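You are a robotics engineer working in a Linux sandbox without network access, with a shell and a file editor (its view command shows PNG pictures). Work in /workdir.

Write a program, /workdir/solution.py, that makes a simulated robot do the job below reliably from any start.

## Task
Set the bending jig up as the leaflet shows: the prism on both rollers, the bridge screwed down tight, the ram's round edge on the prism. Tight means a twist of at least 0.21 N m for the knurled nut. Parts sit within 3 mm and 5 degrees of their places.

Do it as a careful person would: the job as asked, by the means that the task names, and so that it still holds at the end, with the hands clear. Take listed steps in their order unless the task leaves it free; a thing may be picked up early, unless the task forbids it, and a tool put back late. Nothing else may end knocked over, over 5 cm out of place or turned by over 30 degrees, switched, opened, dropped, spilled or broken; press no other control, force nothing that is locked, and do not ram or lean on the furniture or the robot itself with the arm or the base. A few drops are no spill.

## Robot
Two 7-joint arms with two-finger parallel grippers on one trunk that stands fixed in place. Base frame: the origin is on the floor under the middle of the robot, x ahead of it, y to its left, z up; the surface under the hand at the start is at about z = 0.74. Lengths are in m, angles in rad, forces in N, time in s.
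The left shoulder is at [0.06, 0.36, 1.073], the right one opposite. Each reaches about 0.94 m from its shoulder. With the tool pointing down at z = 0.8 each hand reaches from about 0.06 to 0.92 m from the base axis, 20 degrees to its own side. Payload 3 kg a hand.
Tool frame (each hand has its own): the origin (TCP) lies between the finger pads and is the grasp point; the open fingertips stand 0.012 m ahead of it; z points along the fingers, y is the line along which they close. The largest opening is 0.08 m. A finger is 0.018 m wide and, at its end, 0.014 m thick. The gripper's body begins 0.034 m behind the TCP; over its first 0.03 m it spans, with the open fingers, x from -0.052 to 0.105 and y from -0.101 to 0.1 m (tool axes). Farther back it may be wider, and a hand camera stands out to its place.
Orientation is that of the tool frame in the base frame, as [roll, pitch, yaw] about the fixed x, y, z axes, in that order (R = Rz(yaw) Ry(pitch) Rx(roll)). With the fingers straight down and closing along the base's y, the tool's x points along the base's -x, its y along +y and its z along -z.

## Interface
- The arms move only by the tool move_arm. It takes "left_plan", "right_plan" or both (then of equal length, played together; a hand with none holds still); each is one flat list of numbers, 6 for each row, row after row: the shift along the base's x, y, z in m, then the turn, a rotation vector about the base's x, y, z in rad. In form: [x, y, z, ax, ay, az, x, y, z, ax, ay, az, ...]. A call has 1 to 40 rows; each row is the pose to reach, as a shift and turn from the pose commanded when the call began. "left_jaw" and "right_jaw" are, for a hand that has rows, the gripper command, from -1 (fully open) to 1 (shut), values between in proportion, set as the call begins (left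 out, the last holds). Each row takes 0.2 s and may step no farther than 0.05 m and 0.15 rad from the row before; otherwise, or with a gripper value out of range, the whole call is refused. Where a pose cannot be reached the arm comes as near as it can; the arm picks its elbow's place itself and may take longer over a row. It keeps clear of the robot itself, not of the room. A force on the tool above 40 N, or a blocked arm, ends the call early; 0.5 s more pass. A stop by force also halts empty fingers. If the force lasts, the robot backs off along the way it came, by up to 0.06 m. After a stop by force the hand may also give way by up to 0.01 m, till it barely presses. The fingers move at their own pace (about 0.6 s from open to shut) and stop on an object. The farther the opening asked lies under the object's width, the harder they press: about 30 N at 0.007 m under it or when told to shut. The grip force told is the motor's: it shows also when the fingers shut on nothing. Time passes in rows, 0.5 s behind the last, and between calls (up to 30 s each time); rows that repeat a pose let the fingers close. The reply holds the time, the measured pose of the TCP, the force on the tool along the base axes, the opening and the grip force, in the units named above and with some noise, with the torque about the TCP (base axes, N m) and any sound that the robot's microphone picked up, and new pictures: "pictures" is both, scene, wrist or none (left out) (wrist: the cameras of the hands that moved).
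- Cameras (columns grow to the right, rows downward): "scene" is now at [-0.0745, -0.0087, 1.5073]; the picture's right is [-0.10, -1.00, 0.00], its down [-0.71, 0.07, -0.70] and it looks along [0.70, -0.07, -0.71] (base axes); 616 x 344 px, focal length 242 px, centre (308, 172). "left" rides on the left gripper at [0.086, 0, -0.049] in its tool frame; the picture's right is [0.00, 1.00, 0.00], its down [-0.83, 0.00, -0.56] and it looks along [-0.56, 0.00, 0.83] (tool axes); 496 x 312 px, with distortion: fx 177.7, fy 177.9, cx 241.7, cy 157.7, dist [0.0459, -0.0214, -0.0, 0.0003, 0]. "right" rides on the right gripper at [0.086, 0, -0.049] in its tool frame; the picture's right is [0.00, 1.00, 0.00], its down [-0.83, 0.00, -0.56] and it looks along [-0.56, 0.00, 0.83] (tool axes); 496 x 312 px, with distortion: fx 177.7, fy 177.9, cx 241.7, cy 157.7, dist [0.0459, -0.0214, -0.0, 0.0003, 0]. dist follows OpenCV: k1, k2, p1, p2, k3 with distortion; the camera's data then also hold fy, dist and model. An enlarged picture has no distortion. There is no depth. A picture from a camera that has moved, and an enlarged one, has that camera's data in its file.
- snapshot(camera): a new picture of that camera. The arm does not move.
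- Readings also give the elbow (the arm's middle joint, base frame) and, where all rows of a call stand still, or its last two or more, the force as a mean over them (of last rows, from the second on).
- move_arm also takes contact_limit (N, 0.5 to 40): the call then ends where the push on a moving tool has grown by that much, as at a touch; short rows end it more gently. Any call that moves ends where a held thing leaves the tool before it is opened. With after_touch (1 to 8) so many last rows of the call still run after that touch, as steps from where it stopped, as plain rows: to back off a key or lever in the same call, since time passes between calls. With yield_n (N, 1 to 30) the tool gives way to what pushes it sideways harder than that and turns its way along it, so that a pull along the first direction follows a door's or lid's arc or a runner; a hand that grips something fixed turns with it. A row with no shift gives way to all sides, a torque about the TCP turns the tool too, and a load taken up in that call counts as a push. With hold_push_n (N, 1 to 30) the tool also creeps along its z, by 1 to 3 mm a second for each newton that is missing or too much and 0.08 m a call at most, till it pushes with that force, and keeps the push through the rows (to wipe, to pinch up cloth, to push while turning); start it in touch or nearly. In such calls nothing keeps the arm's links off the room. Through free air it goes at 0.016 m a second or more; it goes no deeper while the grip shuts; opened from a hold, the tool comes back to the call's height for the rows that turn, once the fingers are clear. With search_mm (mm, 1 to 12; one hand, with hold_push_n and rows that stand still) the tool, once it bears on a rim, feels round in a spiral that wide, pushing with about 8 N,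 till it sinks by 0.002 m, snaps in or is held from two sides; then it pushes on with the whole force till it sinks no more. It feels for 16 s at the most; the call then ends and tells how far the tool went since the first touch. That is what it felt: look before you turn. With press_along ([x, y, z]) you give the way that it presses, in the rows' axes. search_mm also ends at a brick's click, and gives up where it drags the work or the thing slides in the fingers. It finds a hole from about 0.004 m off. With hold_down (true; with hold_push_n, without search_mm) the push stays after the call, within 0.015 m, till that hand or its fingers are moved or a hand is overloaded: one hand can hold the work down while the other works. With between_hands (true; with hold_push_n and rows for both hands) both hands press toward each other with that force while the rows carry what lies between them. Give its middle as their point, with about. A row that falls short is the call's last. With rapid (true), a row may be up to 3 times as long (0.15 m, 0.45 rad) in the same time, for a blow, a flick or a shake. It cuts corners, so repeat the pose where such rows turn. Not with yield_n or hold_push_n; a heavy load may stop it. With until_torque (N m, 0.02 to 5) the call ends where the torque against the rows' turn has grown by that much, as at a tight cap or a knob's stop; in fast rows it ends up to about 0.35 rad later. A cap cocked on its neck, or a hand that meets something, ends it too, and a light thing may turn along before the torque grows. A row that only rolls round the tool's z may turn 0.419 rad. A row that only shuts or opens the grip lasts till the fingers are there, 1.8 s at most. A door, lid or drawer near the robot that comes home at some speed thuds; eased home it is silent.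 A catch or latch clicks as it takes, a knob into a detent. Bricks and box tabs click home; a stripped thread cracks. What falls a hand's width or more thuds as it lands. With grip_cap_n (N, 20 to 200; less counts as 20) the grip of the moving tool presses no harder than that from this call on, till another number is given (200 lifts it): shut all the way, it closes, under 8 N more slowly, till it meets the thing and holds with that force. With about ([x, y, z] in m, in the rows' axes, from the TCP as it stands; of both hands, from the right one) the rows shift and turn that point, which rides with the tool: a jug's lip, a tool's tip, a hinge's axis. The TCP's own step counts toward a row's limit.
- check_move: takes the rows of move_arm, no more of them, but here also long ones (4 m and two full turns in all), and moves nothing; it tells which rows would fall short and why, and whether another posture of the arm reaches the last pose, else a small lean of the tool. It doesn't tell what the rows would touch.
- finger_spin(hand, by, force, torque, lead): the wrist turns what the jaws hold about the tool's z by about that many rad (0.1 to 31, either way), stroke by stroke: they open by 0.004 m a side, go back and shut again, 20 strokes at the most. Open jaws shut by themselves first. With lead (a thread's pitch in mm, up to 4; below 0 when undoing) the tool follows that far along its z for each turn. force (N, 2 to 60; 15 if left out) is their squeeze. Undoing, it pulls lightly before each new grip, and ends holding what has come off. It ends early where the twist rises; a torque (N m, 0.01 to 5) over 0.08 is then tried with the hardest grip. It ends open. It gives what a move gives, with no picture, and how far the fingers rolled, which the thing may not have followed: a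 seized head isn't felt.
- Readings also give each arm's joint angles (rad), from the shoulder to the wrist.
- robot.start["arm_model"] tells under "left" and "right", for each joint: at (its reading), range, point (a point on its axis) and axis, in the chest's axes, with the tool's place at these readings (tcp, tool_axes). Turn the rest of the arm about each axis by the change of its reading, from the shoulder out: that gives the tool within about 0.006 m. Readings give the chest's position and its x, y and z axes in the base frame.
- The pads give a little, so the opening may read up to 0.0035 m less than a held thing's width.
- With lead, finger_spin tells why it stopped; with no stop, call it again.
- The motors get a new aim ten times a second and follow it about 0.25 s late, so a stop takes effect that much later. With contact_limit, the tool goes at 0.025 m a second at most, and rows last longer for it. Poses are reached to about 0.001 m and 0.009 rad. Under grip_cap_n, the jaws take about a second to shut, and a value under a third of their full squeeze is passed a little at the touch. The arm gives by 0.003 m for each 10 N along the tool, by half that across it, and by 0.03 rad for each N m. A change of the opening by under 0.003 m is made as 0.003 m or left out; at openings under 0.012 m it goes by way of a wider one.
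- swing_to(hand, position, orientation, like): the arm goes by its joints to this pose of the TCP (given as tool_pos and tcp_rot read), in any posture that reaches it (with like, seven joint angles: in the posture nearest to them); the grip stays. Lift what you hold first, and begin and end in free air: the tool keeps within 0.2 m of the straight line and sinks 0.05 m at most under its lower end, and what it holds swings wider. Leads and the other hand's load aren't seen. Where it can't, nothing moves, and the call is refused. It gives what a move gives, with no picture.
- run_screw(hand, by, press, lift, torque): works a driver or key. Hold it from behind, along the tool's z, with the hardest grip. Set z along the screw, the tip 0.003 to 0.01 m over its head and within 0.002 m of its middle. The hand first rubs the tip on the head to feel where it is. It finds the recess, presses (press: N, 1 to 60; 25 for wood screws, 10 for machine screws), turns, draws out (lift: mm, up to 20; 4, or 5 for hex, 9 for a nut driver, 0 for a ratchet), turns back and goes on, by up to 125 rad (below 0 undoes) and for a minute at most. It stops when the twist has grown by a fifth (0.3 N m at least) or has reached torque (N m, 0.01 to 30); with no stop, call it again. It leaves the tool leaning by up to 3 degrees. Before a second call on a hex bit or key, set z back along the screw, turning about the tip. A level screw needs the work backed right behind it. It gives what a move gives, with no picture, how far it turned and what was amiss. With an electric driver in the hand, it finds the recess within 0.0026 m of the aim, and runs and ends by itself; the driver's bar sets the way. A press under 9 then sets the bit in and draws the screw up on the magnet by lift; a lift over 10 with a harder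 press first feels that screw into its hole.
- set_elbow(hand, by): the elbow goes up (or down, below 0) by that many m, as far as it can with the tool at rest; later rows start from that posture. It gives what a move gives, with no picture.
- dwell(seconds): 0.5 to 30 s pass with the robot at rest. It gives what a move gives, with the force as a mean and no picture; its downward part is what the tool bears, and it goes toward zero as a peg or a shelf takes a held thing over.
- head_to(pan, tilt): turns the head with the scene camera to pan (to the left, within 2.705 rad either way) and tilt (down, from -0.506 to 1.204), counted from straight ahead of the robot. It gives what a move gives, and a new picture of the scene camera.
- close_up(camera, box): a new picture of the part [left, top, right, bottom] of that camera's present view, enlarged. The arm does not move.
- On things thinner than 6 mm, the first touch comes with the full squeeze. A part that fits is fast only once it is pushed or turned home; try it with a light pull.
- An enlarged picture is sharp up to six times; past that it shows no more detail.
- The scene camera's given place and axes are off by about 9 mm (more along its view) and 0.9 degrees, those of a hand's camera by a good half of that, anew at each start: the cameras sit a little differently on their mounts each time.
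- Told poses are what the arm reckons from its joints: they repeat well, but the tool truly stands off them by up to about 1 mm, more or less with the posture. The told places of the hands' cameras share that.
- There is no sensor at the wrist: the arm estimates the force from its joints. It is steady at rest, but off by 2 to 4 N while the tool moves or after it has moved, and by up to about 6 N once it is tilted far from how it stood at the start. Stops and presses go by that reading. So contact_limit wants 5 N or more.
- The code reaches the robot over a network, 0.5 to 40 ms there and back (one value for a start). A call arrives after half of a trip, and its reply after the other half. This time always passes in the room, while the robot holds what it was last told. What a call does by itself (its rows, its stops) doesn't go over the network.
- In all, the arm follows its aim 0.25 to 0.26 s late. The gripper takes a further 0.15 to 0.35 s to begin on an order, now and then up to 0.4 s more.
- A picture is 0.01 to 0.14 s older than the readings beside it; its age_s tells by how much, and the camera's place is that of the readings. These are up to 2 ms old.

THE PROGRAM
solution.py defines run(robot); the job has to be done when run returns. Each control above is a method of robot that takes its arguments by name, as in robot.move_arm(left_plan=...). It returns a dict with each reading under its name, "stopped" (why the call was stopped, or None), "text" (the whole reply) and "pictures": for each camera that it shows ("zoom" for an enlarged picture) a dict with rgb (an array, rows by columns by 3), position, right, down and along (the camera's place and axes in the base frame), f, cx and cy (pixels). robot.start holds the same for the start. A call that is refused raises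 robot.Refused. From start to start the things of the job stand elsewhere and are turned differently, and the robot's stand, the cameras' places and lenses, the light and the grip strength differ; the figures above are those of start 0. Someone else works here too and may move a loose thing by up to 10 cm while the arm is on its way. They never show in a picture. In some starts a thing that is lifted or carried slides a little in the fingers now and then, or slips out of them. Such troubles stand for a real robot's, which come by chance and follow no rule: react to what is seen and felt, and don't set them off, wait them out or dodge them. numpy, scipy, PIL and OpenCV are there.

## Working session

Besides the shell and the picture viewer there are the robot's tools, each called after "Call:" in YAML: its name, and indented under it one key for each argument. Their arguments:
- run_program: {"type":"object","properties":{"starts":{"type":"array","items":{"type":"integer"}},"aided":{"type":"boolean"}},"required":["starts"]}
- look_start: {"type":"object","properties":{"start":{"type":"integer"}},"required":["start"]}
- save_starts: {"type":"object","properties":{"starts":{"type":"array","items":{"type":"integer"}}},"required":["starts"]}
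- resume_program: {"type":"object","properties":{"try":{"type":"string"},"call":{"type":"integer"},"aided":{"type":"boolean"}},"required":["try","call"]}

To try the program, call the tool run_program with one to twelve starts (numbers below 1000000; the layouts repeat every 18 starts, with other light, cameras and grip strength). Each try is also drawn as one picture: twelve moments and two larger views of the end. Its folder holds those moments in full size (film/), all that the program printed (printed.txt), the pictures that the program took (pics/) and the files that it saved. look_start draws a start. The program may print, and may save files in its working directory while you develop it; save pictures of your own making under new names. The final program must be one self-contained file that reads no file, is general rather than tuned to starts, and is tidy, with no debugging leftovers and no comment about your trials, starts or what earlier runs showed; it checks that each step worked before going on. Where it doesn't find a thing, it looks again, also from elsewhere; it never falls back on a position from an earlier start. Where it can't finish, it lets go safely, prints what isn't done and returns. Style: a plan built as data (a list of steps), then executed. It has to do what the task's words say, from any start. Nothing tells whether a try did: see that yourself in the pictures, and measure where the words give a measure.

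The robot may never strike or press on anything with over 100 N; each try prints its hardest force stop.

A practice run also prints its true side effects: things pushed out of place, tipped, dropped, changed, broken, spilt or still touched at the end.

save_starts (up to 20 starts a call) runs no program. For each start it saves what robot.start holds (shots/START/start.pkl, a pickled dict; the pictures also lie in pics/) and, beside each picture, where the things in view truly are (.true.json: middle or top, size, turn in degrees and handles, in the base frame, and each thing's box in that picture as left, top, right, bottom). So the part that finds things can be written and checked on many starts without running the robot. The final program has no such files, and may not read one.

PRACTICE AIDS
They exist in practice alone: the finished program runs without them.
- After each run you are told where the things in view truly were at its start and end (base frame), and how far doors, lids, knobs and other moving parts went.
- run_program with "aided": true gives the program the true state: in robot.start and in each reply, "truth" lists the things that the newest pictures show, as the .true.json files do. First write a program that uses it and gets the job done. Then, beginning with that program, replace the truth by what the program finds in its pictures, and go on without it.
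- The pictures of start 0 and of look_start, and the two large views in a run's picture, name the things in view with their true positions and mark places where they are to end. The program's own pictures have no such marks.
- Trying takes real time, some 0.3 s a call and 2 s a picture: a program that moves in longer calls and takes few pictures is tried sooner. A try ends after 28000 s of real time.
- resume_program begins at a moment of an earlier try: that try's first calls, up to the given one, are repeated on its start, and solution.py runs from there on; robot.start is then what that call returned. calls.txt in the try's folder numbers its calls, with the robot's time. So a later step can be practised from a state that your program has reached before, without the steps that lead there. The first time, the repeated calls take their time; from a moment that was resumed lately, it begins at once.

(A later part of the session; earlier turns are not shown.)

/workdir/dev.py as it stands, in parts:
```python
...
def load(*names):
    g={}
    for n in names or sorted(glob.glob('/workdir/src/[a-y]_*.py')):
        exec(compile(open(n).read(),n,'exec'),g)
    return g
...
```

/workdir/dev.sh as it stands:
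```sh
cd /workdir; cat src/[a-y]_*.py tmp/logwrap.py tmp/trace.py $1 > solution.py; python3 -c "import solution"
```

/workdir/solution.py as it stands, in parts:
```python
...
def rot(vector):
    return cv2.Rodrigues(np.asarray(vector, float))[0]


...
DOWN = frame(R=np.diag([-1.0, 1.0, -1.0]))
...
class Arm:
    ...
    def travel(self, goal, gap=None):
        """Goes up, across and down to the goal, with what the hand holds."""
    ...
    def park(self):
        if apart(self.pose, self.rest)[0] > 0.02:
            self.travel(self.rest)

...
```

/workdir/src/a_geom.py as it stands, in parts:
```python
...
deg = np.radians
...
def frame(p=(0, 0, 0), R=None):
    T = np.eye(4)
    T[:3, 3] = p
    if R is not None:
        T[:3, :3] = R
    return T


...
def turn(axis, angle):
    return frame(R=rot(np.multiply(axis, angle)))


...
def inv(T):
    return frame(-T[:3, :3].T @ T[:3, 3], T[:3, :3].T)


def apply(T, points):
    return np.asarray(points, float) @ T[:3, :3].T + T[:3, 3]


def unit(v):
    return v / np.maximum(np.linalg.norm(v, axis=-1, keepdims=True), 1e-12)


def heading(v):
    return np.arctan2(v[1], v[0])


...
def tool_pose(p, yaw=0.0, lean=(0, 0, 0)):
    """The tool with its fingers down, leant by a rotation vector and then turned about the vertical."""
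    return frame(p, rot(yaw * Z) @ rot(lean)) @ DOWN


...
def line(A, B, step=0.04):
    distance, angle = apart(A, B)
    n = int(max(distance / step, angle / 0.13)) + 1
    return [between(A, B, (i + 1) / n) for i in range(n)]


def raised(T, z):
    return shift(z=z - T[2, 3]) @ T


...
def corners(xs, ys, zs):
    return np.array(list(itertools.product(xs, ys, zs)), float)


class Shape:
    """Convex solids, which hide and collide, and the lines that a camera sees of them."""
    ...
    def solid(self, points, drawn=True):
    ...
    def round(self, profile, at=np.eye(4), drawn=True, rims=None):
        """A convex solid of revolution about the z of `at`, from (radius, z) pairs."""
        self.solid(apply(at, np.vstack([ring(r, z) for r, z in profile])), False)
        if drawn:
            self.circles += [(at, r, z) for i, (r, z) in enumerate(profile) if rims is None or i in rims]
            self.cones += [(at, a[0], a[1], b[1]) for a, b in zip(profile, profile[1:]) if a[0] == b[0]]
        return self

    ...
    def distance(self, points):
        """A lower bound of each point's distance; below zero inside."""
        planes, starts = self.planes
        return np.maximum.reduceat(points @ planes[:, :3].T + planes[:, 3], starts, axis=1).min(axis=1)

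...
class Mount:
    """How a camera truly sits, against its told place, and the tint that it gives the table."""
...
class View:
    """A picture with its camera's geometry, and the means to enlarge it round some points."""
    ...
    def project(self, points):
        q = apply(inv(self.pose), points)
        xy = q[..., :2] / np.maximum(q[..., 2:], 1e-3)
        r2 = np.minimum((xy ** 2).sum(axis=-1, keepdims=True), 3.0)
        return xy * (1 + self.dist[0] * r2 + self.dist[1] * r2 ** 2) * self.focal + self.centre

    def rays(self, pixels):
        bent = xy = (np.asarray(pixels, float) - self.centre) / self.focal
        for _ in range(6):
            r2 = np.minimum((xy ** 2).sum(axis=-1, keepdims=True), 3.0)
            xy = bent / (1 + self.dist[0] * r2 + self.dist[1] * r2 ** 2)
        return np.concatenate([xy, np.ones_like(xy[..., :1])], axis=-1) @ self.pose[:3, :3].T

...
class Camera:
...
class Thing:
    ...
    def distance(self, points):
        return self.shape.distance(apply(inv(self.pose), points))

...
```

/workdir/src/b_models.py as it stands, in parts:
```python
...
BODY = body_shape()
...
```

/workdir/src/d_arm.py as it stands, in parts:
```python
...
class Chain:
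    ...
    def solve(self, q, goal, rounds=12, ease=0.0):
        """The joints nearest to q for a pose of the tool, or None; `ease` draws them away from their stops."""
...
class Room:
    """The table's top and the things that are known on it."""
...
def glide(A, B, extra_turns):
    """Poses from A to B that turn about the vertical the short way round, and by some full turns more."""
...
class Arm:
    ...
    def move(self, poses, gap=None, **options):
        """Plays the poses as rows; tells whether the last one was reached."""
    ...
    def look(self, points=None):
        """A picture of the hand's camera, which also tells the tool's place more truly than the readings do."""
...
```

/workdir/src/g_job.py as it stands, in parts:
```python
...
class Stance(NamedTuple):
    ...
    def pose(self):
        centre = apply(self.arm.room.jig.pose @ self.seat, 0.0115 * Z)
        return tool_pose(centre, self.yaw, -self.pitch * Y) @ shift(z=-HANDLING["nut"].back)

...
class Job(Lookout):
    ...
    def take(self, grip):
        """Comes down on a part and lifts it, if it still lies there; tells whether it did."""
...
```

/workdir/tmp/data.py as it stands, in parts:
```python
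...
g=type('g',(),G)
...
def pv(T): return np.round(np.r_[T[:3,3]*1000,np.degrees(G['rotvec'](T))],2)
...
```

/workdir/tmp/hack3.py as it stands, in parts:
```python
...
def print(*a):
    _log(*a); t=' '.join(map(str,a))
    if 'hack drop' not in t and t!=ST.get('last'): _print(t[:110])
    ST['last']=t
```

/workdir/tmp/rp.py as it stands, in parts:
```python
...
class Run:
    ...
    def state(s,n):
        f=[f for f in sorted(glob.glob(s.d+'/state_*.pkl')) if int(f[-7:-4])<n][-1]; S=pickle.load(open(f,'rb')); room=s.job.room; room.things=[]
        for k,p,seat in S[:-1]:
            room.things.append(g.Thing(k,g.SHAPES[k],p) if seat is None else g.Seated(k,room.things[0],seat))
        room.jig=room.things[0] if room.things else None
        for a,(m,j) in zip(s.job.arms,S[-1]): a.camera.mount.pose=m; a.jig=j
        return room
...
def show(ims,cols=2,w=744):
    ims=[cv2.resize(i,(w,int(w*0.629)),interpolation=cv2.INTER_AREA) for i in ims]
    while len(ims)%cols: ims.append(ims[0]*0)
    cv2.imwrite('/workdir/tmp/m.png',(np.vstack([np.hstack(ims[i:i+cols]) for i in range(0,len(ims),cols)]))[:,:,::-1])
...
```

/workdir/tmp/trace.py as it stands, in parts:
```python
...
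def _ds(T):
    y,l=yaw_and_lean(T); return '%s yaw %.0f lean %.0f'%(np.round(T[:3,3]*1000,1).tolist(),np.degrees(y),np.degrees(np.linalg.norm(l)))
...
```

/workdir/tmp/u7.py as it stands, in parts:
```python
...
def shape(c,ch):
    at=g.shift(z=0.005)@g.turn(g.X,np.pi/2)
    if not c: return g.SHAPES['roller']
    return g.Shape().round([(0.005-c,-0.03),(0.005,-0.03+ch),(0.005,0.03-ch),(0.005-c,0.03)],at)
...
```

View /workdir/tmp/m.png

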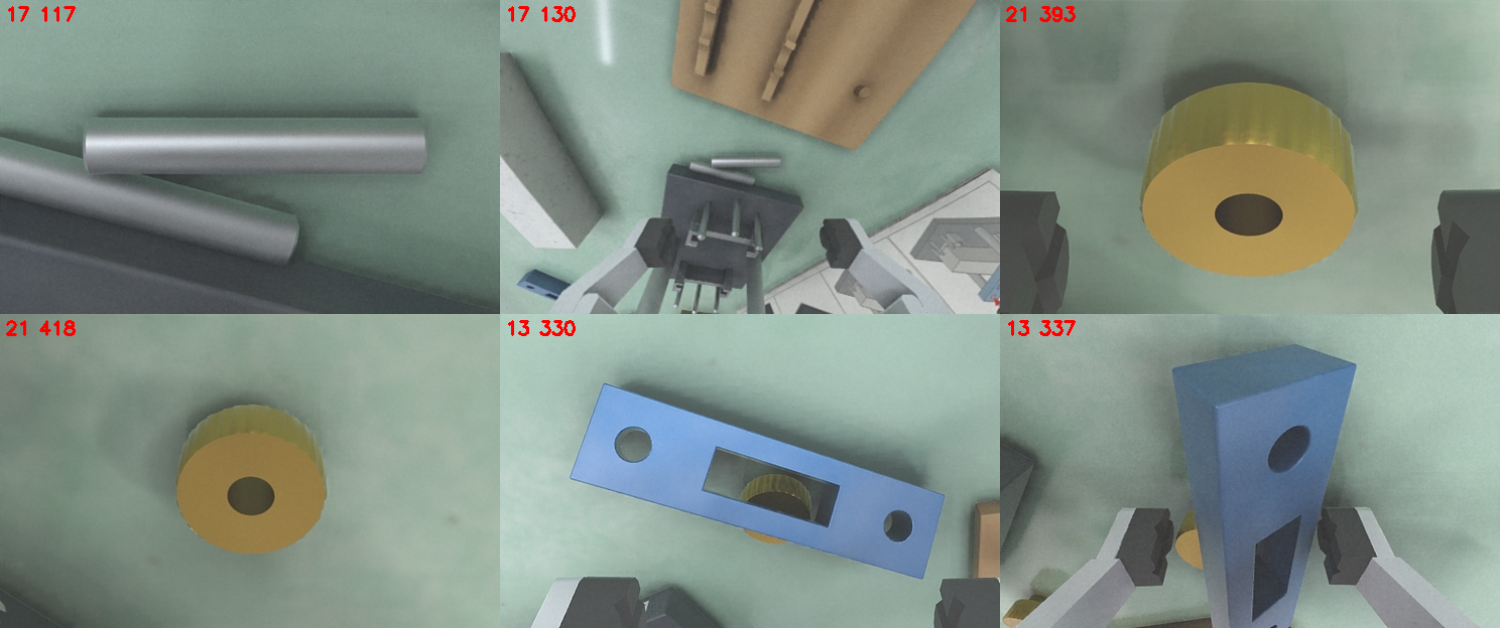

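```bash
cd /workdir/tmp; ls ../runs/026_start21/film; sed -n 386,394p ../runs/026_start21/trace.txt | cut -c150-330; cat > t3.py <<'E'
from rp import *
r=Run('026_start21'); room=r.state(390)
for t in room.things: print(t.kind,pv(t.pose))
T=g.tool_pose((0.5305,0.001,0.7675),np.radians(45))
for t in room.things:
    p=g.apply(g.inv(T)@t.pose,t.shape.skin); d=g.BODY.distance(p); k=d.argmin(); print(t.kind,d[k].round(4),p[k].round(4))
for t in room.things:
    if t.kind in('jig','bridge','prism'):
        p=g.apply(g.inv(T)@t.pose,t.shape.vertices); p=p[(np.abs(p[:,0])<0.09)&(p[:,2]<-0.03)]; print(t.kind,np.unique((p*1000).round(-0)[np.argsort(np.abs(p[:,0]))[:4]],axis=0).tolist())
E
python3 t3.py
```

```text
00_0s.png
01_64s.png
02_123s.png
03_173s.png
04_279s.png
05_441s.png
06_686s.png
07_918s.png
08_1134s.png
09_1328s.png
10_1655s.png
11_2024s.png






 q [ 0.23  0.7   0.4   2.   -0.51  0.55  0.22] 


jig [657.67  -9.44 740.     0.     0.   -89.93]
leaflet [961.61   2.92 740.     0.     0.    90.26]
roller [657.73 -59.44 774.8    0.     0.   -89.93]
roller [657.61  40.56 774.8    0.     0.   -89.93]
prism [657.67  -9.44 784.5    0.     0.   -89.93]
bridge [657.67  -9.44 844.3    0.     0.   -89.93]
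board [ 553.58  247.85  740.     -0.     -0.   -102.19]
holder [ 691.82 -298.62  740.      0.      0.     90.23]
ram [450.13 -65.03 745.89   1.26  84.39  -1.39]
nut [530.65   1.17 740.     0.     0.     0.  ]
nut [ 5.5174e+02  2.4724e+02  7.7080e+02 -1.0000e-02  1.8000e+02  0.0000e+00]
jig 0.0197 [-0.0397 -0.0634 -0.0768]
leaflet 0.1785 [-0.2005 -0.2766  0.0275]
roller 0.0231 [-0.0289 -0.1094 -0.0158]
roller 0.0414 [-0.0934 -0.0439 -0.0123]
prism 0.0156 [-0.0351 -0.1166 -0.0371]
bridge 0.0052 [-0.0266 -0.0641 -0.0948]
board 0.0897 [-0.1417  0.1054  0.0221]
holder 0.176 [ 0.1086 -0.28    0.0275]
ram 0.0378 [ 0.106  -0.0137  0.0132]
nut 0.0465 [-0.01   -0.0097  0.0125]
nut 0.131 [-0.183   0.1469  0.0057]
jig [[-42.0, -57.0, -77.0], [-40.0, -67.0, -77.0], [-40.0, -63.0, -77.0], [-40.0, -60.0, -77.0]]
prism [[-40.0, -168.0, -57.0], [-12.0, -140.0, -57.0]]
bridge [[-49.0, -41.0, -95.0], [-49.0, -41.0, -77.0], [-27.0, -64.0, -95.0], [-27.0, -64.0, -77.0]]
```

```bash
cd /workdir/tmp; cat hack2.py; cat ../exp.sh; cat > hack4.py <<'E'

def run(robot):
    arm=Arm(robot,'right',Room()); other=Arm(robot,'left',arm.room); cam=Camera(robot,'scene')
    print(_ds(arm.pose))
    cam.take(corners((0.5,0.66),(-0.1,0.1),(0.8,0.9)))
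    for p,yaw,lean in [((0.74,0.22,0.92),-130,(0,-0.95,0)),((0.70,0.2,0.90),-120,(0,-1.2,0))]:
        goal=tool_pose(p,deg(yaw),lean)
        other.move(line(other.pose,raised(other.pose,1.05)))
        other.move(glide(other.pose,raised(goal,1.0),0)+line(raised(goal,1.0),goal),contact_limit=15)
        print(_ds(other.pose),other.stop)
        other.look(); other.look(corners((0.53,0.63),(-0.08,0.02),(0.84,0.92)))
E
cd ..; sh dev.sh tmp/hack4.py
```

```text
def run(robot):
    SPY[0]=Spy(robot)
    room=Room(); arm=Arm.__new__(Arm); arm.robot,arm.hand,arm.room=robot,'left',room
    st=pickle.load(open('/workdir/runs/023_start2/start.pkl','rb')) if 'arm_model' not in robot.start else robot.start
    arm.chain=Chain(st,'left'); arm.bias=np.zeros(3); arm.note(robot.start); arm.aim=arm.reading; c=arm.chain
    _print('q',arm.q,_ds(arm.pose))
    pose=raised(arm.pose,LEVEL+0.3); arm.go(pose); _print('q',arm.q,_ds(arm.pose))
    seed=np.array([heading(pose[:3,3]-c.shoulder),0.3,0,1.8,0,1.0,0.]); q=c.solve(seed,pose,rounds=60,ease=0.5); _print('natural',q.round(2))
    for s in np.linspace(0,1,7): _print(_ds(c.pose(arm.q+s*(q-arm.q))))
    t=robot.start['clock']
    try:
        r=robot.swing_to(hand='left',position=pose[:3,3].tolist(),orientation=Rotation.from_matrix(pose[:3,:3]).as_euler('xyz').tolist(),like=q.tolist())
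        _print(r['text'][:300]); arm.note(r); _print('q',arm.q,_ds(arm.pose))
    except robot.Refused as e: _print('refused',e)
cat src/[a-y]_*.py tmp/logwrap.py $1 > solution.py
```

View /workdir/runs/026_start21/film/07_918s.png

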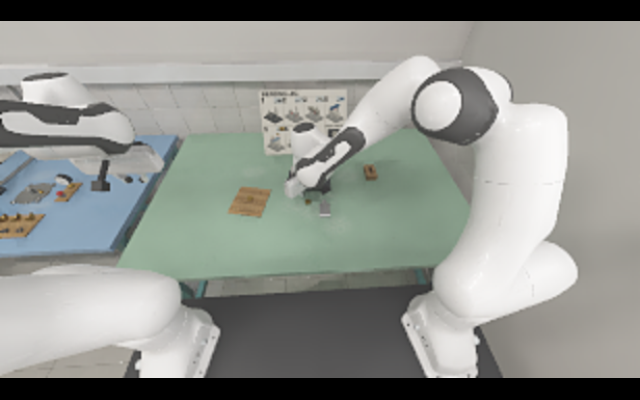

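```bash
cd /workdir; sed -i 's/\[((0.74,0.22,0.92),-130,(0,-0.95,0)),((0.70,0.2,0.90),-120,(0,-1.2,0))\]/[((0.66,0.2,0.96),-105,(0,-0.8,0)),((0.68,0.16,0.95),-120,(0,-0.8,0))]/' tmp/hack4.py; sed -i 's/^def run(robot):/def run(robot):\n    robot.start["arm_model"]=pickle.load(open("\/workdir\/runs\/026_start21\/start.pkl","rb"))["arm_model"]; robot.start["pictures"]=pickle.load(open("\/workdir\/runs\/026_start21\/start.pkl","rb"))["pictures"]/' tmp/hack4.py; cat src/[a-y]_*.py tmp/logwrap.py > solution.py; sed -n 1,3p tmp/trace.py >> solution.py; cat tmp/hack4.py >> solution.py; python3 -c "import solution"; cat tmp/hack4.py | head -5
```

```text
def run(robot):
    robot.start["arm_model"]=pickle.load(open("/workdir/runs/026_start21/start.pkl","rb"))["arm_model"]; robot.start["pictures"]=pickle.load(open("/workdir/runs/026_start21/start.pkl","rb"))["pictures"]
    arm=Arm(robot,'right',Room()); other=Arm(robot,'left',arm.room); cam=Camera(robot,'scene')
    print(_ds(arm.pose))
```

Call:
resume_program:
  try: "026_start21"
  call: 392

```text
start 21: the program ran to its end; ended at 912 s after 9 calls; force stops 0; side effects: jig bridge is still touched; jig prism was dropped, not set down; jig nut1 was dropped, not set down; jig bridge was dropped, not set down; picture: runs/027_start21/film.png
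truly, at the start (base frame, m): support roller middle [0.526, 0.283, 0.761], turned -102.0 degrees; support roller middle [0.514, 0.223, 0.761], turned -102.0 degrees; concrete prism middle [0.467, -0.214, 0.76], turned 149.0 degrees; blue bridge middle [0.787, -0.173, 0.749], turned 37.0 degrees; loading ram middle [0.488, -0.067, 0.75], turned -2.0 degrees; knurled nut middle [0.53, -0.002, 0.747], turned 13.0 degrees; knurled nut middle [0.59, 0.284, 0.755], turned 22.0 degrees; bending jig base middle [0.658, -0.01, 0.81], turned -90.0 degrees; wooden holder middle [0.693, -0.3, 0.754], turned -90.0 degrees; parts board middle [0.554, 0.246, 0.75], turned -102.0 degrees
truly, at the end (base frame, m): support roller middle [0.658, 0.04, 0.78], turned 90.0 degrees; support roller middle [0.659, -0.06, 0.78], turned -90.0 degrees; concrete prism middle [0.658, -0.01, 0.805], turned -90.0 degrees; blue bridge middle [0.659, -0.01, 0.854], turned 90.0 degrees; loading ram middle [0.488, -0.067, 0.75], turned -2.0 degrees; knurled nut middle [0.53, 0.0, 0.747], turned 14.0 degrees; knurled nut middle [0.558, 0.248, 0.755], turned -173.0 degrees; bending jig base middle [0.658, -0.01, 0.81], turned -90.0 degrees; parts board middle [0.553, 0.246, 0.75], turned -102.0 degrees; leaflet middle [0.961, 0.002, 0.873], turned -90.0 degrees; wooden holder middle [0.693, -0.3, 0.754], turned -90.0 degrees
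[530.6, 1.5, 767.4] yaw 45 lean 0
[660.2, 200.0, 960.1] yaw -105 lean 46 None
[679.7, 160.2, 950.0] yaw -120 lean 46 None
```

```bash
cd /workdir/tmp; ls ../runs/027_start21/pics/*.png; python3 - <<'E'
from rp import *
fs=sorted(glob.glob('/workdir/runs/027_start21/pics/*.png'))[-5:]
ims=[cv2.imread(f)[:,:,::-1] for f in fs]
show([ims[0],ims[1],ims[2],ims[4]])
E
```

```text
../runs/027_start21/pics/444_zoom.png
../runs/027_start21/pics/447_left.png
../runs/027_start21/pics/448_zoom.png
../runs/027_start21/pics/451_left.png
../runs/027_start21/pics/452_zoom.png
```

View /workdir/tmp/m.png

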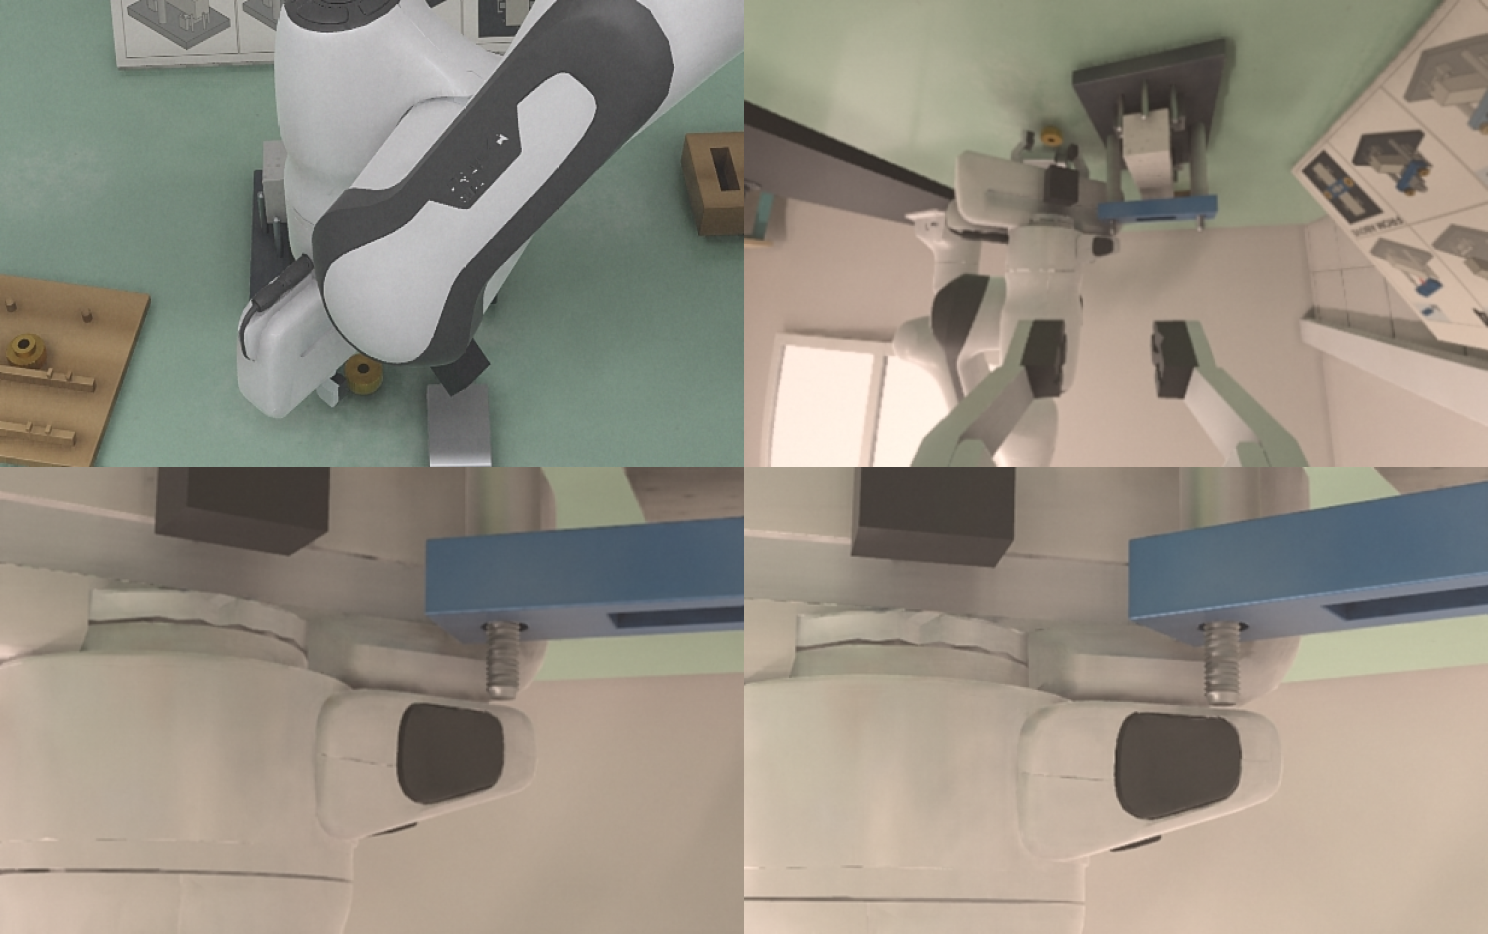

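```bash
cd /workdir/tmp; cat > t4.py <<'E'
from rp import *
r=Run('026_start21'); room=r.state(390)
def knob(a):
    s=g.Shape().solid(g.apply(g.turn(g.Z,np.radians(a)),np.vstack([g.corners((0.03,),(-0.026,0.026),(-0.113,-0.158)),g.corners((0.103,),(-0.016,0.016),(-0.114,-0.14))])))
    return s
def draw(im,v,T,s,col,k):
    for a,b in s.lines:
        p=(v.project(g.apply(T,[a,b]))+.5)*k; cv2.line(im,tuple(p[0].astype(int)),tuple(p[1].astype(int)),col,1,cv2.LINE_AA)
ims=[]
for f in ['448_zoom','452_zoom']:
    p=json.load(open('/workdir/runs/027_start21/pics/%s.json'%f)); p['rgb']=cv2.imread('/workdir/runs/027_start21/pics/%s.png'%f)[:,:,::-1].copy()
    v=g.View(p,r.job.arms[0].camera.mount); im=p['rgb'].copy()
    draw(im,v,g.tool_pose((0.5306,0.0015,0.7674),np.radians(45)),knob(-135),(255,0,0),1); ims.append(im)
# scene at start
for name in ['026_start21','026_start12']:
  st=Run(name).start; p=st['pictures']['scene']; v=g.View(p,g.Mount()); im=cv2.resize(np.asarray(p['rgb']),None,fx=3,fy=3,interpolation=cv2.INTER_CUBIC)
  for h in g.HANDS:
    T=g.frame(st[h+'_tool_pos'],g.Rotation.from_euler('xyz',st[h+'_tcp_rot']).as_matrix()); draw(im,v,T,knob(-135),(255,0,0),3)
  ims.append(im[0:820,270:1570])
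show(ims)
E
python3 t4.py
```

```text
(no output)
```

View /workdir/tmp/m.png

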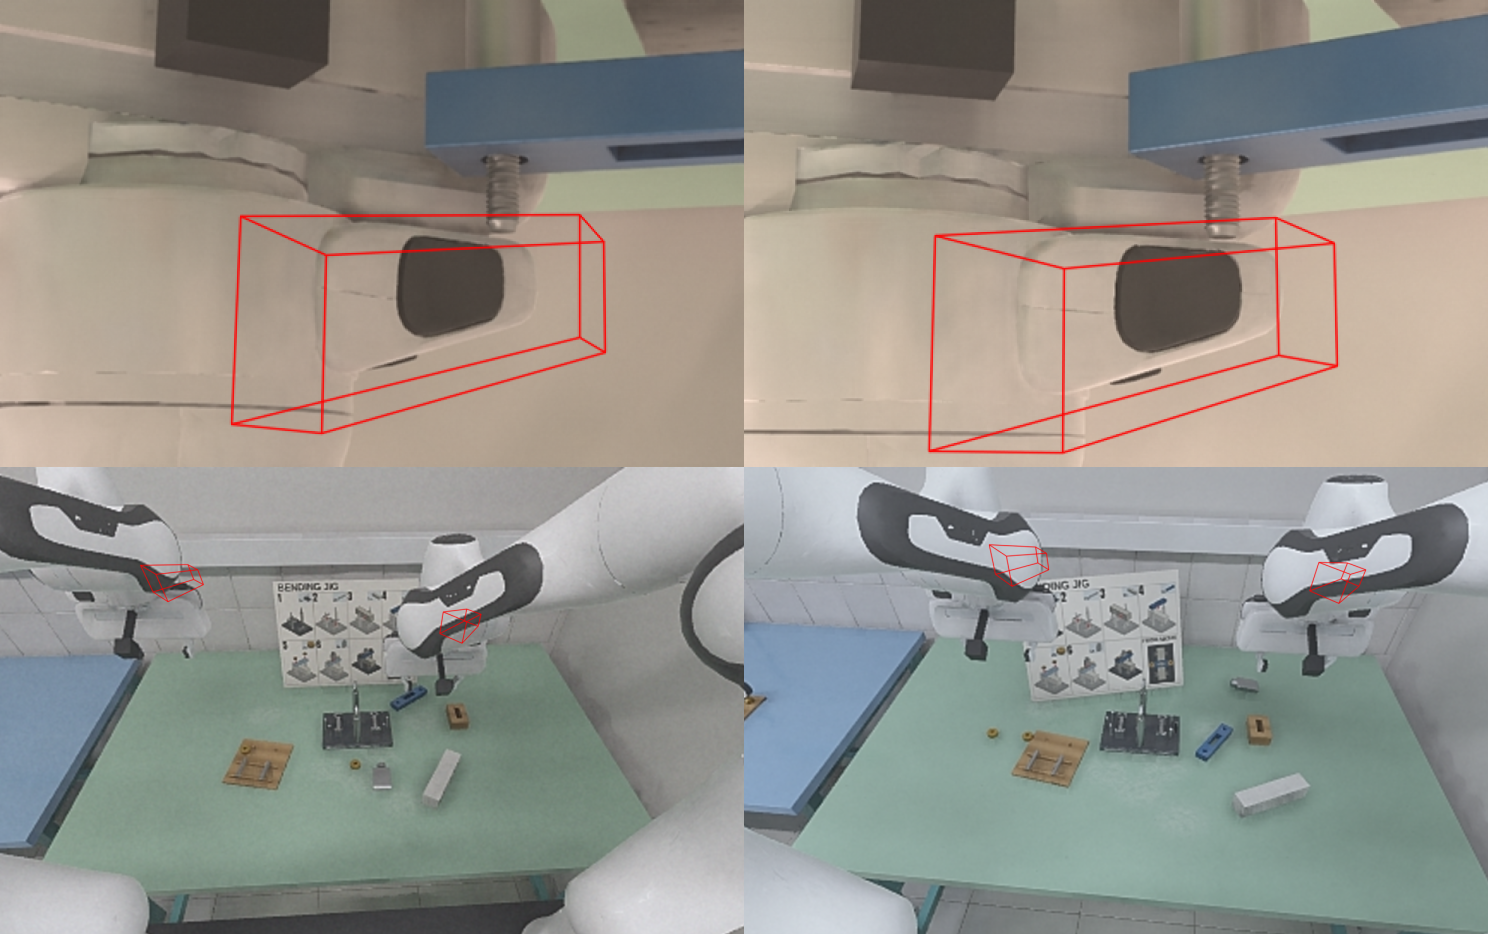

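```bash
cd /workdir/tmp; cat > hack4.py <<'E'

def run(robot):
    room=Room(); L=Arm(robot,'left',room); R=Arm(robot,'right',room); cam=Camera(robot,'scene')
    R.park()
    L.travel(tool_pose((0.5,0.0,1.0),deg(100)))
    print(_ds(L.pose)); cam.take(corners((0.4,0.6),(-0.12,0.12),(1.05,1.2)))
    L.travel(tool_pose((0.5,0.0,1.0),deg(-30)))
    print(_ds(L.pose)); cam.take(corners((0.4,0.6),(-0.12,0.12),(1.05,1.2)))
E
cd ..; cat src/[a-y]_*.py tmp/logwrap.py > solution.py; sed -n 1,3p tmp/trace.py >> solution.py; cat tmp/hack4.py >> solution.py; python3 -c "import solution"
```

```text
(no output)
```

Call:
run_program:
  starts: [0]
  aided: true

```text
start 0: the program crashed; ended at 4 s after 3 calls; force stops 0; side effects: none; picture: runs/028_start0/film.png
truly, at the start (base frame, m): support roller middle [0.646, 0.282, 0.761], turned -101.0 degrees; support roller middle [0.635, 0.222, 0.761], turned -101.0 degrees; concrete prism middle [0.63, -0.34, 0.76], turned 69.0 degrees; blue bridge middle [0.751, -0.205, 0.749], turned 106.0 degrees; loading ram middle [0.535, -0.081, 0.75], turned -71.0 degrees; knurled nut middle [0.53, 0.081, 0.747], turned -88.0 degrees; knurled nut middle [0.815, 0.137, 0.747], turned 62.0 degrees; parts board middle [0.675, 0.245, 0.75], turned -101.0 degrees; wooden holder middle [0.793, -0.3, 0.754], turned -90.0 degrees; bending jig base middle [0.758, -0.01, 0.81], turned -90.0 degrees
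truly, at the end (base frame, m): support roller middle [0.646, 0.282, 0.761], turned -101.0 degrees; support roller middle [0.635, 0.222, 0.761], turned -101.0 degrees; concrete prism middle [0.63, -0.34, 0.76], turned 69.0 degrees; blue bridge middle [0.751, -0.205, 0.749], turned 106.0 degrees; loading ram middle [0.535, -0.081, 0.75], turned -71.0 degrees; knurled nut middle [0.53, 0.081, 0.747], turned -88.0 degrees; knurled nut middle [0.815, 0.137, 0.747], turned 62.0 degrees; parts board middle [0.675, 0.245, 0.75], turned -101.0 degrees; bending jig base middle [0.758, -0.01, 0.81], turned -90.0 degrees
Traceback (most recent call last):
  File "solution.py", line 2028, in run
    L.travel(tool_pose((0.5,0.0,1.0),deg(100)))
    ~~~~~~~~^^^^^^^^^^^^^^^^^^^^^^^^^^^^^^^^^^^
  File "solution.py", line 1116, in travel
    raise Trouble(f"the {self.hand} arm has no clear way")
<run_path>.Trouble: the left arm has no clear way
```

```bash
cd /workdir; python3 - <<'E'
import pickle,numpy as np
st=pickle.load(open('runs/026_start21/start.pkl','rb'))
for h in ('left','right'):
    m=st['arm_model'][h]; print(h,m['range'][6],np.round(m['axis'],2).tolist(),m['at'])
E
sed -i 's/deg(100)/deg(-130)/; s/deg(-30)/deg(40)/' tmp/hack4.py;  cat src/[a-y]_*.py tmp/logwrap.py > solution.py; sed -n 1,3p tmp/trace.py >> solution.py; cat tmp/hack4.py >> solution.py; python3 -c "import solution"
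```

```text
left [-3.64774, 2.07694] [[0.0, 0.0, -1.0], [0.01, 1.0, 0.0], [0.2, -0.0, -0.98], [0.03, 1.0, 0.0], [-0.88, 0.02, 0.47], [0.02, 1.0, -0.0], [0.0, 0.0, 1.0]] [0.00803, -0.1967, 0.01763, 2.2513, 0.00419, 1.08699, 0.02339]
right [-3.64774, 2.07694] [[0.0, 0.0, 1.0], [-0.29, 0.96, 0.0], [0.02, 0.01, 1.0], [-0.37, 0.93, 0.0], [0.7, 0.28, -0.66], [-0.37, 0.93, 0.0], [0.0, 0.0, -1.0]] [0.29723, 0.02025, 0.08029, 2.26666, -0.00209, 0.85416, 0.37647]
```

Call:
run_program:
  starts: [0]
  aided: true

```text
start 0: the program ran to its end; ended at 13 s after 5 calls; force stops 0; side effects: none; picture: runs/029_start0/film.png
truly, at the start (base frame, m): support roller middle [0.646, 0.282, 0.761], turned -101.0 degrees; support roller middle [0.635, 0.222, 0.761], turned -101.0 degrees; concrete prism middle [0.63, -0.34, 0.76], turned 69.0 degrees; blue bridge middle [0.751, -0.205, 0.749], turned 106.0 degrees; loading ram middle [0.535, -0.081, 0.75], turned -71.0 degrees; knurled nut middle [0.53, 0.081, 0.747], turned -88.0 degrees; knurled nut middle [0.815, 0.137, 0.747], turned 62.0 degrees; parts board middle [0.675, 0.245, 0.75], turned -101.0 degrees; wooden holder middle [0.793, -0.3, 0.754], turned -90.0 degrees; bending jig base middle [0.758, -0.01, 0.81], turned -90.0 degrees
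truly, at the end (base frame, m): support roller middle [0.646, 0.282, 0.761], turned -101.0 degrees; support roller middle [0.635, 0.222, 0.761], turned -101.0 degrees; concrete prism middle [0.63, -0.34, 0.76], turned 69.0 degrees; blue bridge middle [0.751, -0.205, 0.749], turned 106.0 degrees; loading ram middle [0.535, -0.081, 0.75], turned -71.0 degrees; knurled nut middle [0.53, 0.081, 0.747], turned -88.0 degrees; knurled nut middle [0.815, 0.137, 0.747], turned 62.0 degrees; bending jig base middle [0.758, -0.01, 0.81], turned -90.0 degrees; parts board middle [0.675, 0.245, 0.75], turned -101.0 degrees
[500.0, 0.1, 999.9] yaw -130 lean 0
[500.0, -0.3, 1000.3] yaw 40 lean 0
```

```bash
cd /workdir/tmp; cat > t5.py <<'E'
exec(open('t4.py').read().split('ims=[]')[0])
ims=[]
fs=sorted(glob.glob('/workdir/runs/029_start0/pics/*zoom.png'))
for f,yaw in zip(fs,(-130,40)):
    p=json.load(open(f[:-3]+'json')); p['rgb']=cv2.imread(f)[:,:,::-1].copy(); v=g.View(p,g.Mount()); im=p['rgb'].copy()
    T=g.tool_pose((0.5,0,1.0),np.radians(yaw))
    draw(im,v,T,knob(-135),(255,0,0),1); draw(im,v,T,knob(135),(0,0,255),1); ims.append(im)
show(ims)
E
python3 t5.py
```

```text
(no output)
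```

View /workdir/tmp/m.png

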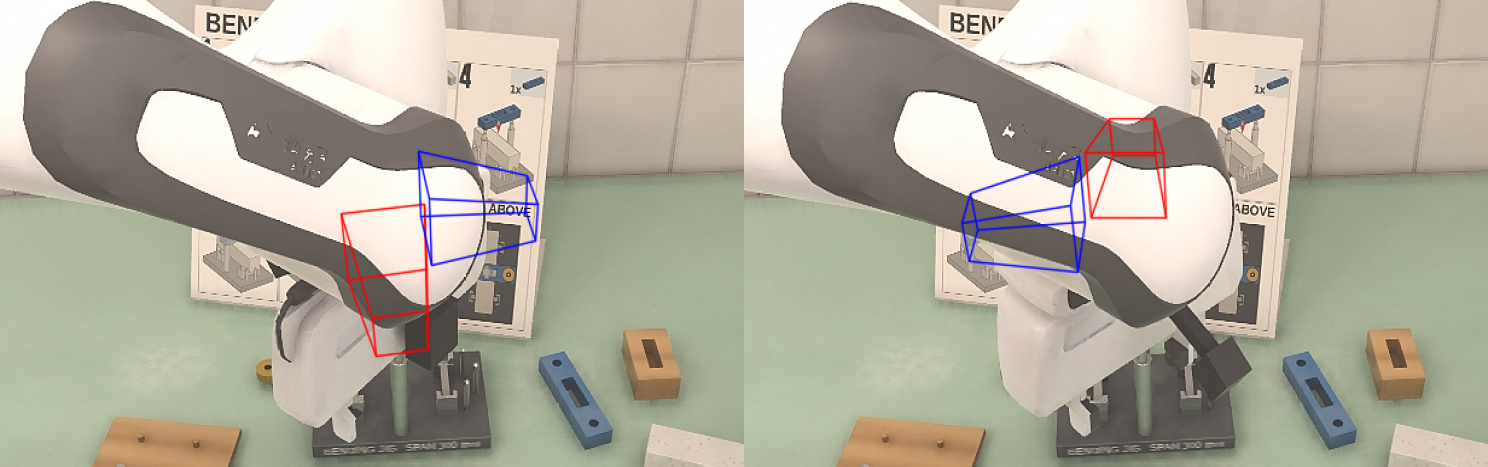

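```bash
cd /workdir/tmp; cat > hack4.py <<'E'

def run(robot):
    room=Room(); L=Arm(robot,'left',room); R=Arm(robot,'right',room); cam=Camera(robot,'scene'); out=[]
    for A,B in ((L,R),(R,L)):
        B.park()
        base=frame((0.5,-0.05*A.side,1.1),rot(-A.side*1.35*X))@DOWN
        A.move(line(A.pose,base))
        for a in (0,-70,70):
            A.move(line(A.pose,base@turn(Z,deg(a)))); out.append(A.pose)
            print(_ds(A.pose),A.q); cam.take(apply(A.pose,corners((-0.1,0.1),(-0.1,0.1),(-0.2,-0.03))))
        A.move(line(A.pose,base)); A.move(line(A.pose,A.rest))
    pickle.dump(out,open('poses.pkl','wb'))
E
cd ..; cat src/[a-y]_*.py tmp/logwrap.py > solution.py; sed -n 1,3p tmp/trace.py >> solution.py; cat tmp/hack4.py >> solution.py; python3 -c "import solution"
```

```text
(no output)
```

Call:
run_program:
  starts: [0]
  aided: true

```text
start 0: the program ran to its end; ended at 36 s after 19 calls; force stops 0; side effects: none; picture: runs/030_start0/film.png
truly, at the start (base frame, m): support roller middle [0.646, 0.282, 0.761], turned -101.0 degrees; support roller middle [0.635, 0.222, 0.761], turned -101.0 degrees; concrete prism middle [0.63, -0.34, 0.76], turned 69.0 degrees; blue bridge middle [0.751, -0.205, 0.749], turned 106.0 degrees; loading ram middle [0.535, -0.081, 0.75], turned -71.0 degrees; knurled nut middle [0.53, 0.081, 0.747], turned -88.0 degrees; knurled nut middle [0.815, 0.137, 0.747], turned 62.0 degrees; parts board middle [0.675, 0.245, 0.75], turned -101.0 degrees; wooden holder middle [0.793, -0.3, 0.754], turned -90.0 degrees; bending jig base middle [0.758, -0.01, 0.81], turned -90.0 degrees
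truly, at the end (base frame, m): support roller middle [0.646, 0.282, 0.761], turned -101.0 degrees; support roller middle [0.635, 0.222, 0.761], turned -101.0 degrees; concrete prism middle [0.63, -0.34, 0.76], turned 69.0 degrees; blue bridge middle [0.751, -0.205, 0.749], turned 106.0 degrees; loading ram middle [0.535, -0.081, 0.75], turned -71.0 degrees; knurled nut middle [0.53, 0.081, 0.747], turned -88.0 degrees; knurled nut middle [0.815, 0.137, 0.747], turned 62.0 degrees
[499.6, -49.4, 1100.2] yaw 0 lean 77 [ 0.421  0.012  0.115  2.265  1.758  1.021 -0.703]
[499.8, -49.6, 1100.1] yaw 70 lean 77 [0.408 0.016 0.124 2.262 1.752 1.026 0.524]
[500.0, -50.4, 1100.4] yaw -70 lean 77 [ 0.4    0.014  0.138  2.264  1.758  1.018 -1.925]
[500.3, 50.6, 1099.6] yaw -1 lean 77 [ 0.611  0.016 -0.075  2.264  1.761  1.019 -0.698]
[500.4, 50.3, 1100.1] yaw 70 lean 77 [ 0.593  0.016 -0.059  2.262  1.752  1.021 -1.92 ]
[500.2, 50.3, 1099.8] yaw -70 lean 77 [ 0.557  0.016 -0.023  2.264  1.758  1.025  0.52 ]
```

```bash
cd /workdir/tmp; cat > t5.py <<'E'
exec(open('t4.py').read().split('ims=[]')[0])
ims=[]; d=sorted(glob.glob('/workdir/runs/030_start0'))[0]
fs=sorted(glob.glob(d+'/pics/*zoom.png'))
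for f,T in zip(fs,pickle.load(open(d+'/poses.pkl','rb'))):
    p=json.load(open(f[:-3]+'json')); p['rgb']=cv2.imread(f)[:,:,::-1].copy(); v=g.View(p,g.Mount()); im=p['rgb'].copy()
    for a in range(-180,180,45):
        e=g.rot(np.radians(a)*g.Z)[:,0]; q=v.project(g.apply(T,[0.045*e-0.125*g.Z,0.095*e-0.125*g.Z])).astype(int)
        cv2.line(im,tuple(q[0]),tuple(q[1]),(255,0,0),1); cv2.putText(im,str(a),tuple(q[1]),0,0.45,(0,0,255),1)
    ims.append(im)
show(ims,3,520)
E
python3 t5.py
```

```text
(no output)
```

View /workdir/tmp/m.png

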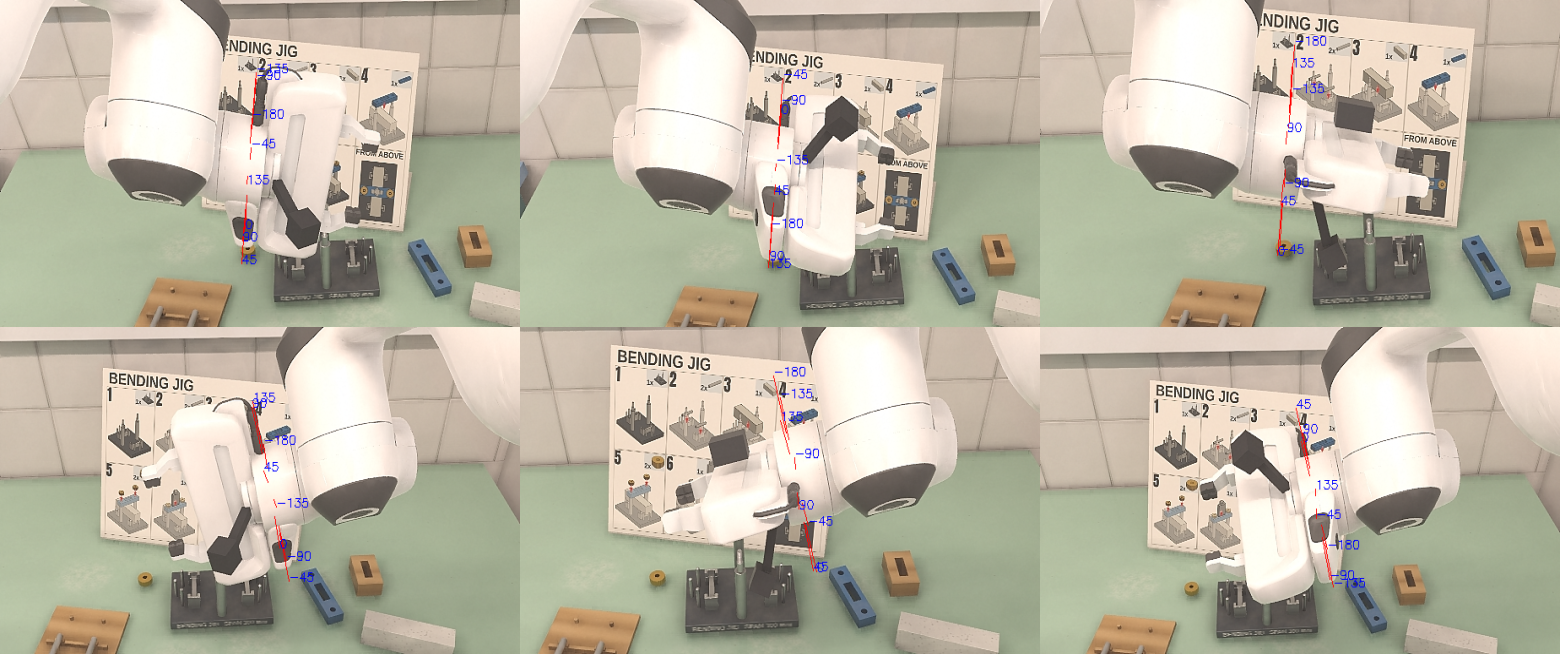

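```bash
cd /workdir/tmp; cat > t6.py <<'E'
from rp import *
r=Run('026_start21'); room=r.state(390); vs=[]
for f in ['448_zoom','452_zoom']:
    p=json.load(open('/workdir/runs/027_start21/pics/%s.json'%f)); p['rgb']=cv2.imread('/workdir/runs/027_start21/pics/%s.png'%f)[:,:,::-1].copy()
    vs.append(g.View(p,r.job.arms[0].camera.mount))
T=g.tool_pose((0.5306,0.0015,0.7674),np.radians(45))
k=vs[0].size[0]/744
pts={'studtop':((503,698-468),(1221-744,703-468)),'pad top left':((403,705-468),(1122-744,715-468)),'pad low left':((405,802-468),(1122-744,818-468)),'pad right':((503,750-468),(1241-744,762-468)),'tip':((535,750-468),(1281-744,760-468)),'seam':((322,765-468),(1022-744,775-468)),'bridge c':((427,612-468),(1129-744,617-468)),'box':((328,541-468),(1013-744,560-468))}
for n,(a,b) in pts.items():
    A=np.zeros((3,3)); B=np.zeros(3)
    for v,p in zip(vs,(a,b)):
        d=g.unit(v.rays(np.array(p)*k)); M=np.eye(3)-np.outer(d,d); A+=M; B+=M@v.pose[:3,3]
    x=np.linalg.solve(A,B); t=g.apply(g.inv(T),x); print(n,(x*1000).round(),(t*1000).round(),np.degrees(g.heading(t)).round())
E
python3 t6.py
```

```text
studtop [612.  -6. 879.] [ -52.  -63. -112.] -130.0
pad top left [587.  -6. 880.] [ -35.  -45. -113.] -127.0
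pad low left [589.  -3. 903.] [ -38.  -44. -136.] -131.0
pad right [606. -28. 889.] [ -33.  -74. -121.] -114.0
tip [612. -37. 888.] [ -31.  -85. -120.] -110.0
seam [576.  17. 896.] [ -43.  -21. -129.] -154.0
bridge c [598.  10. 862.] [-53. -42. -95.] -142.0
box [581.  29. 851.] [-55. -16. -84.] -164.0
```

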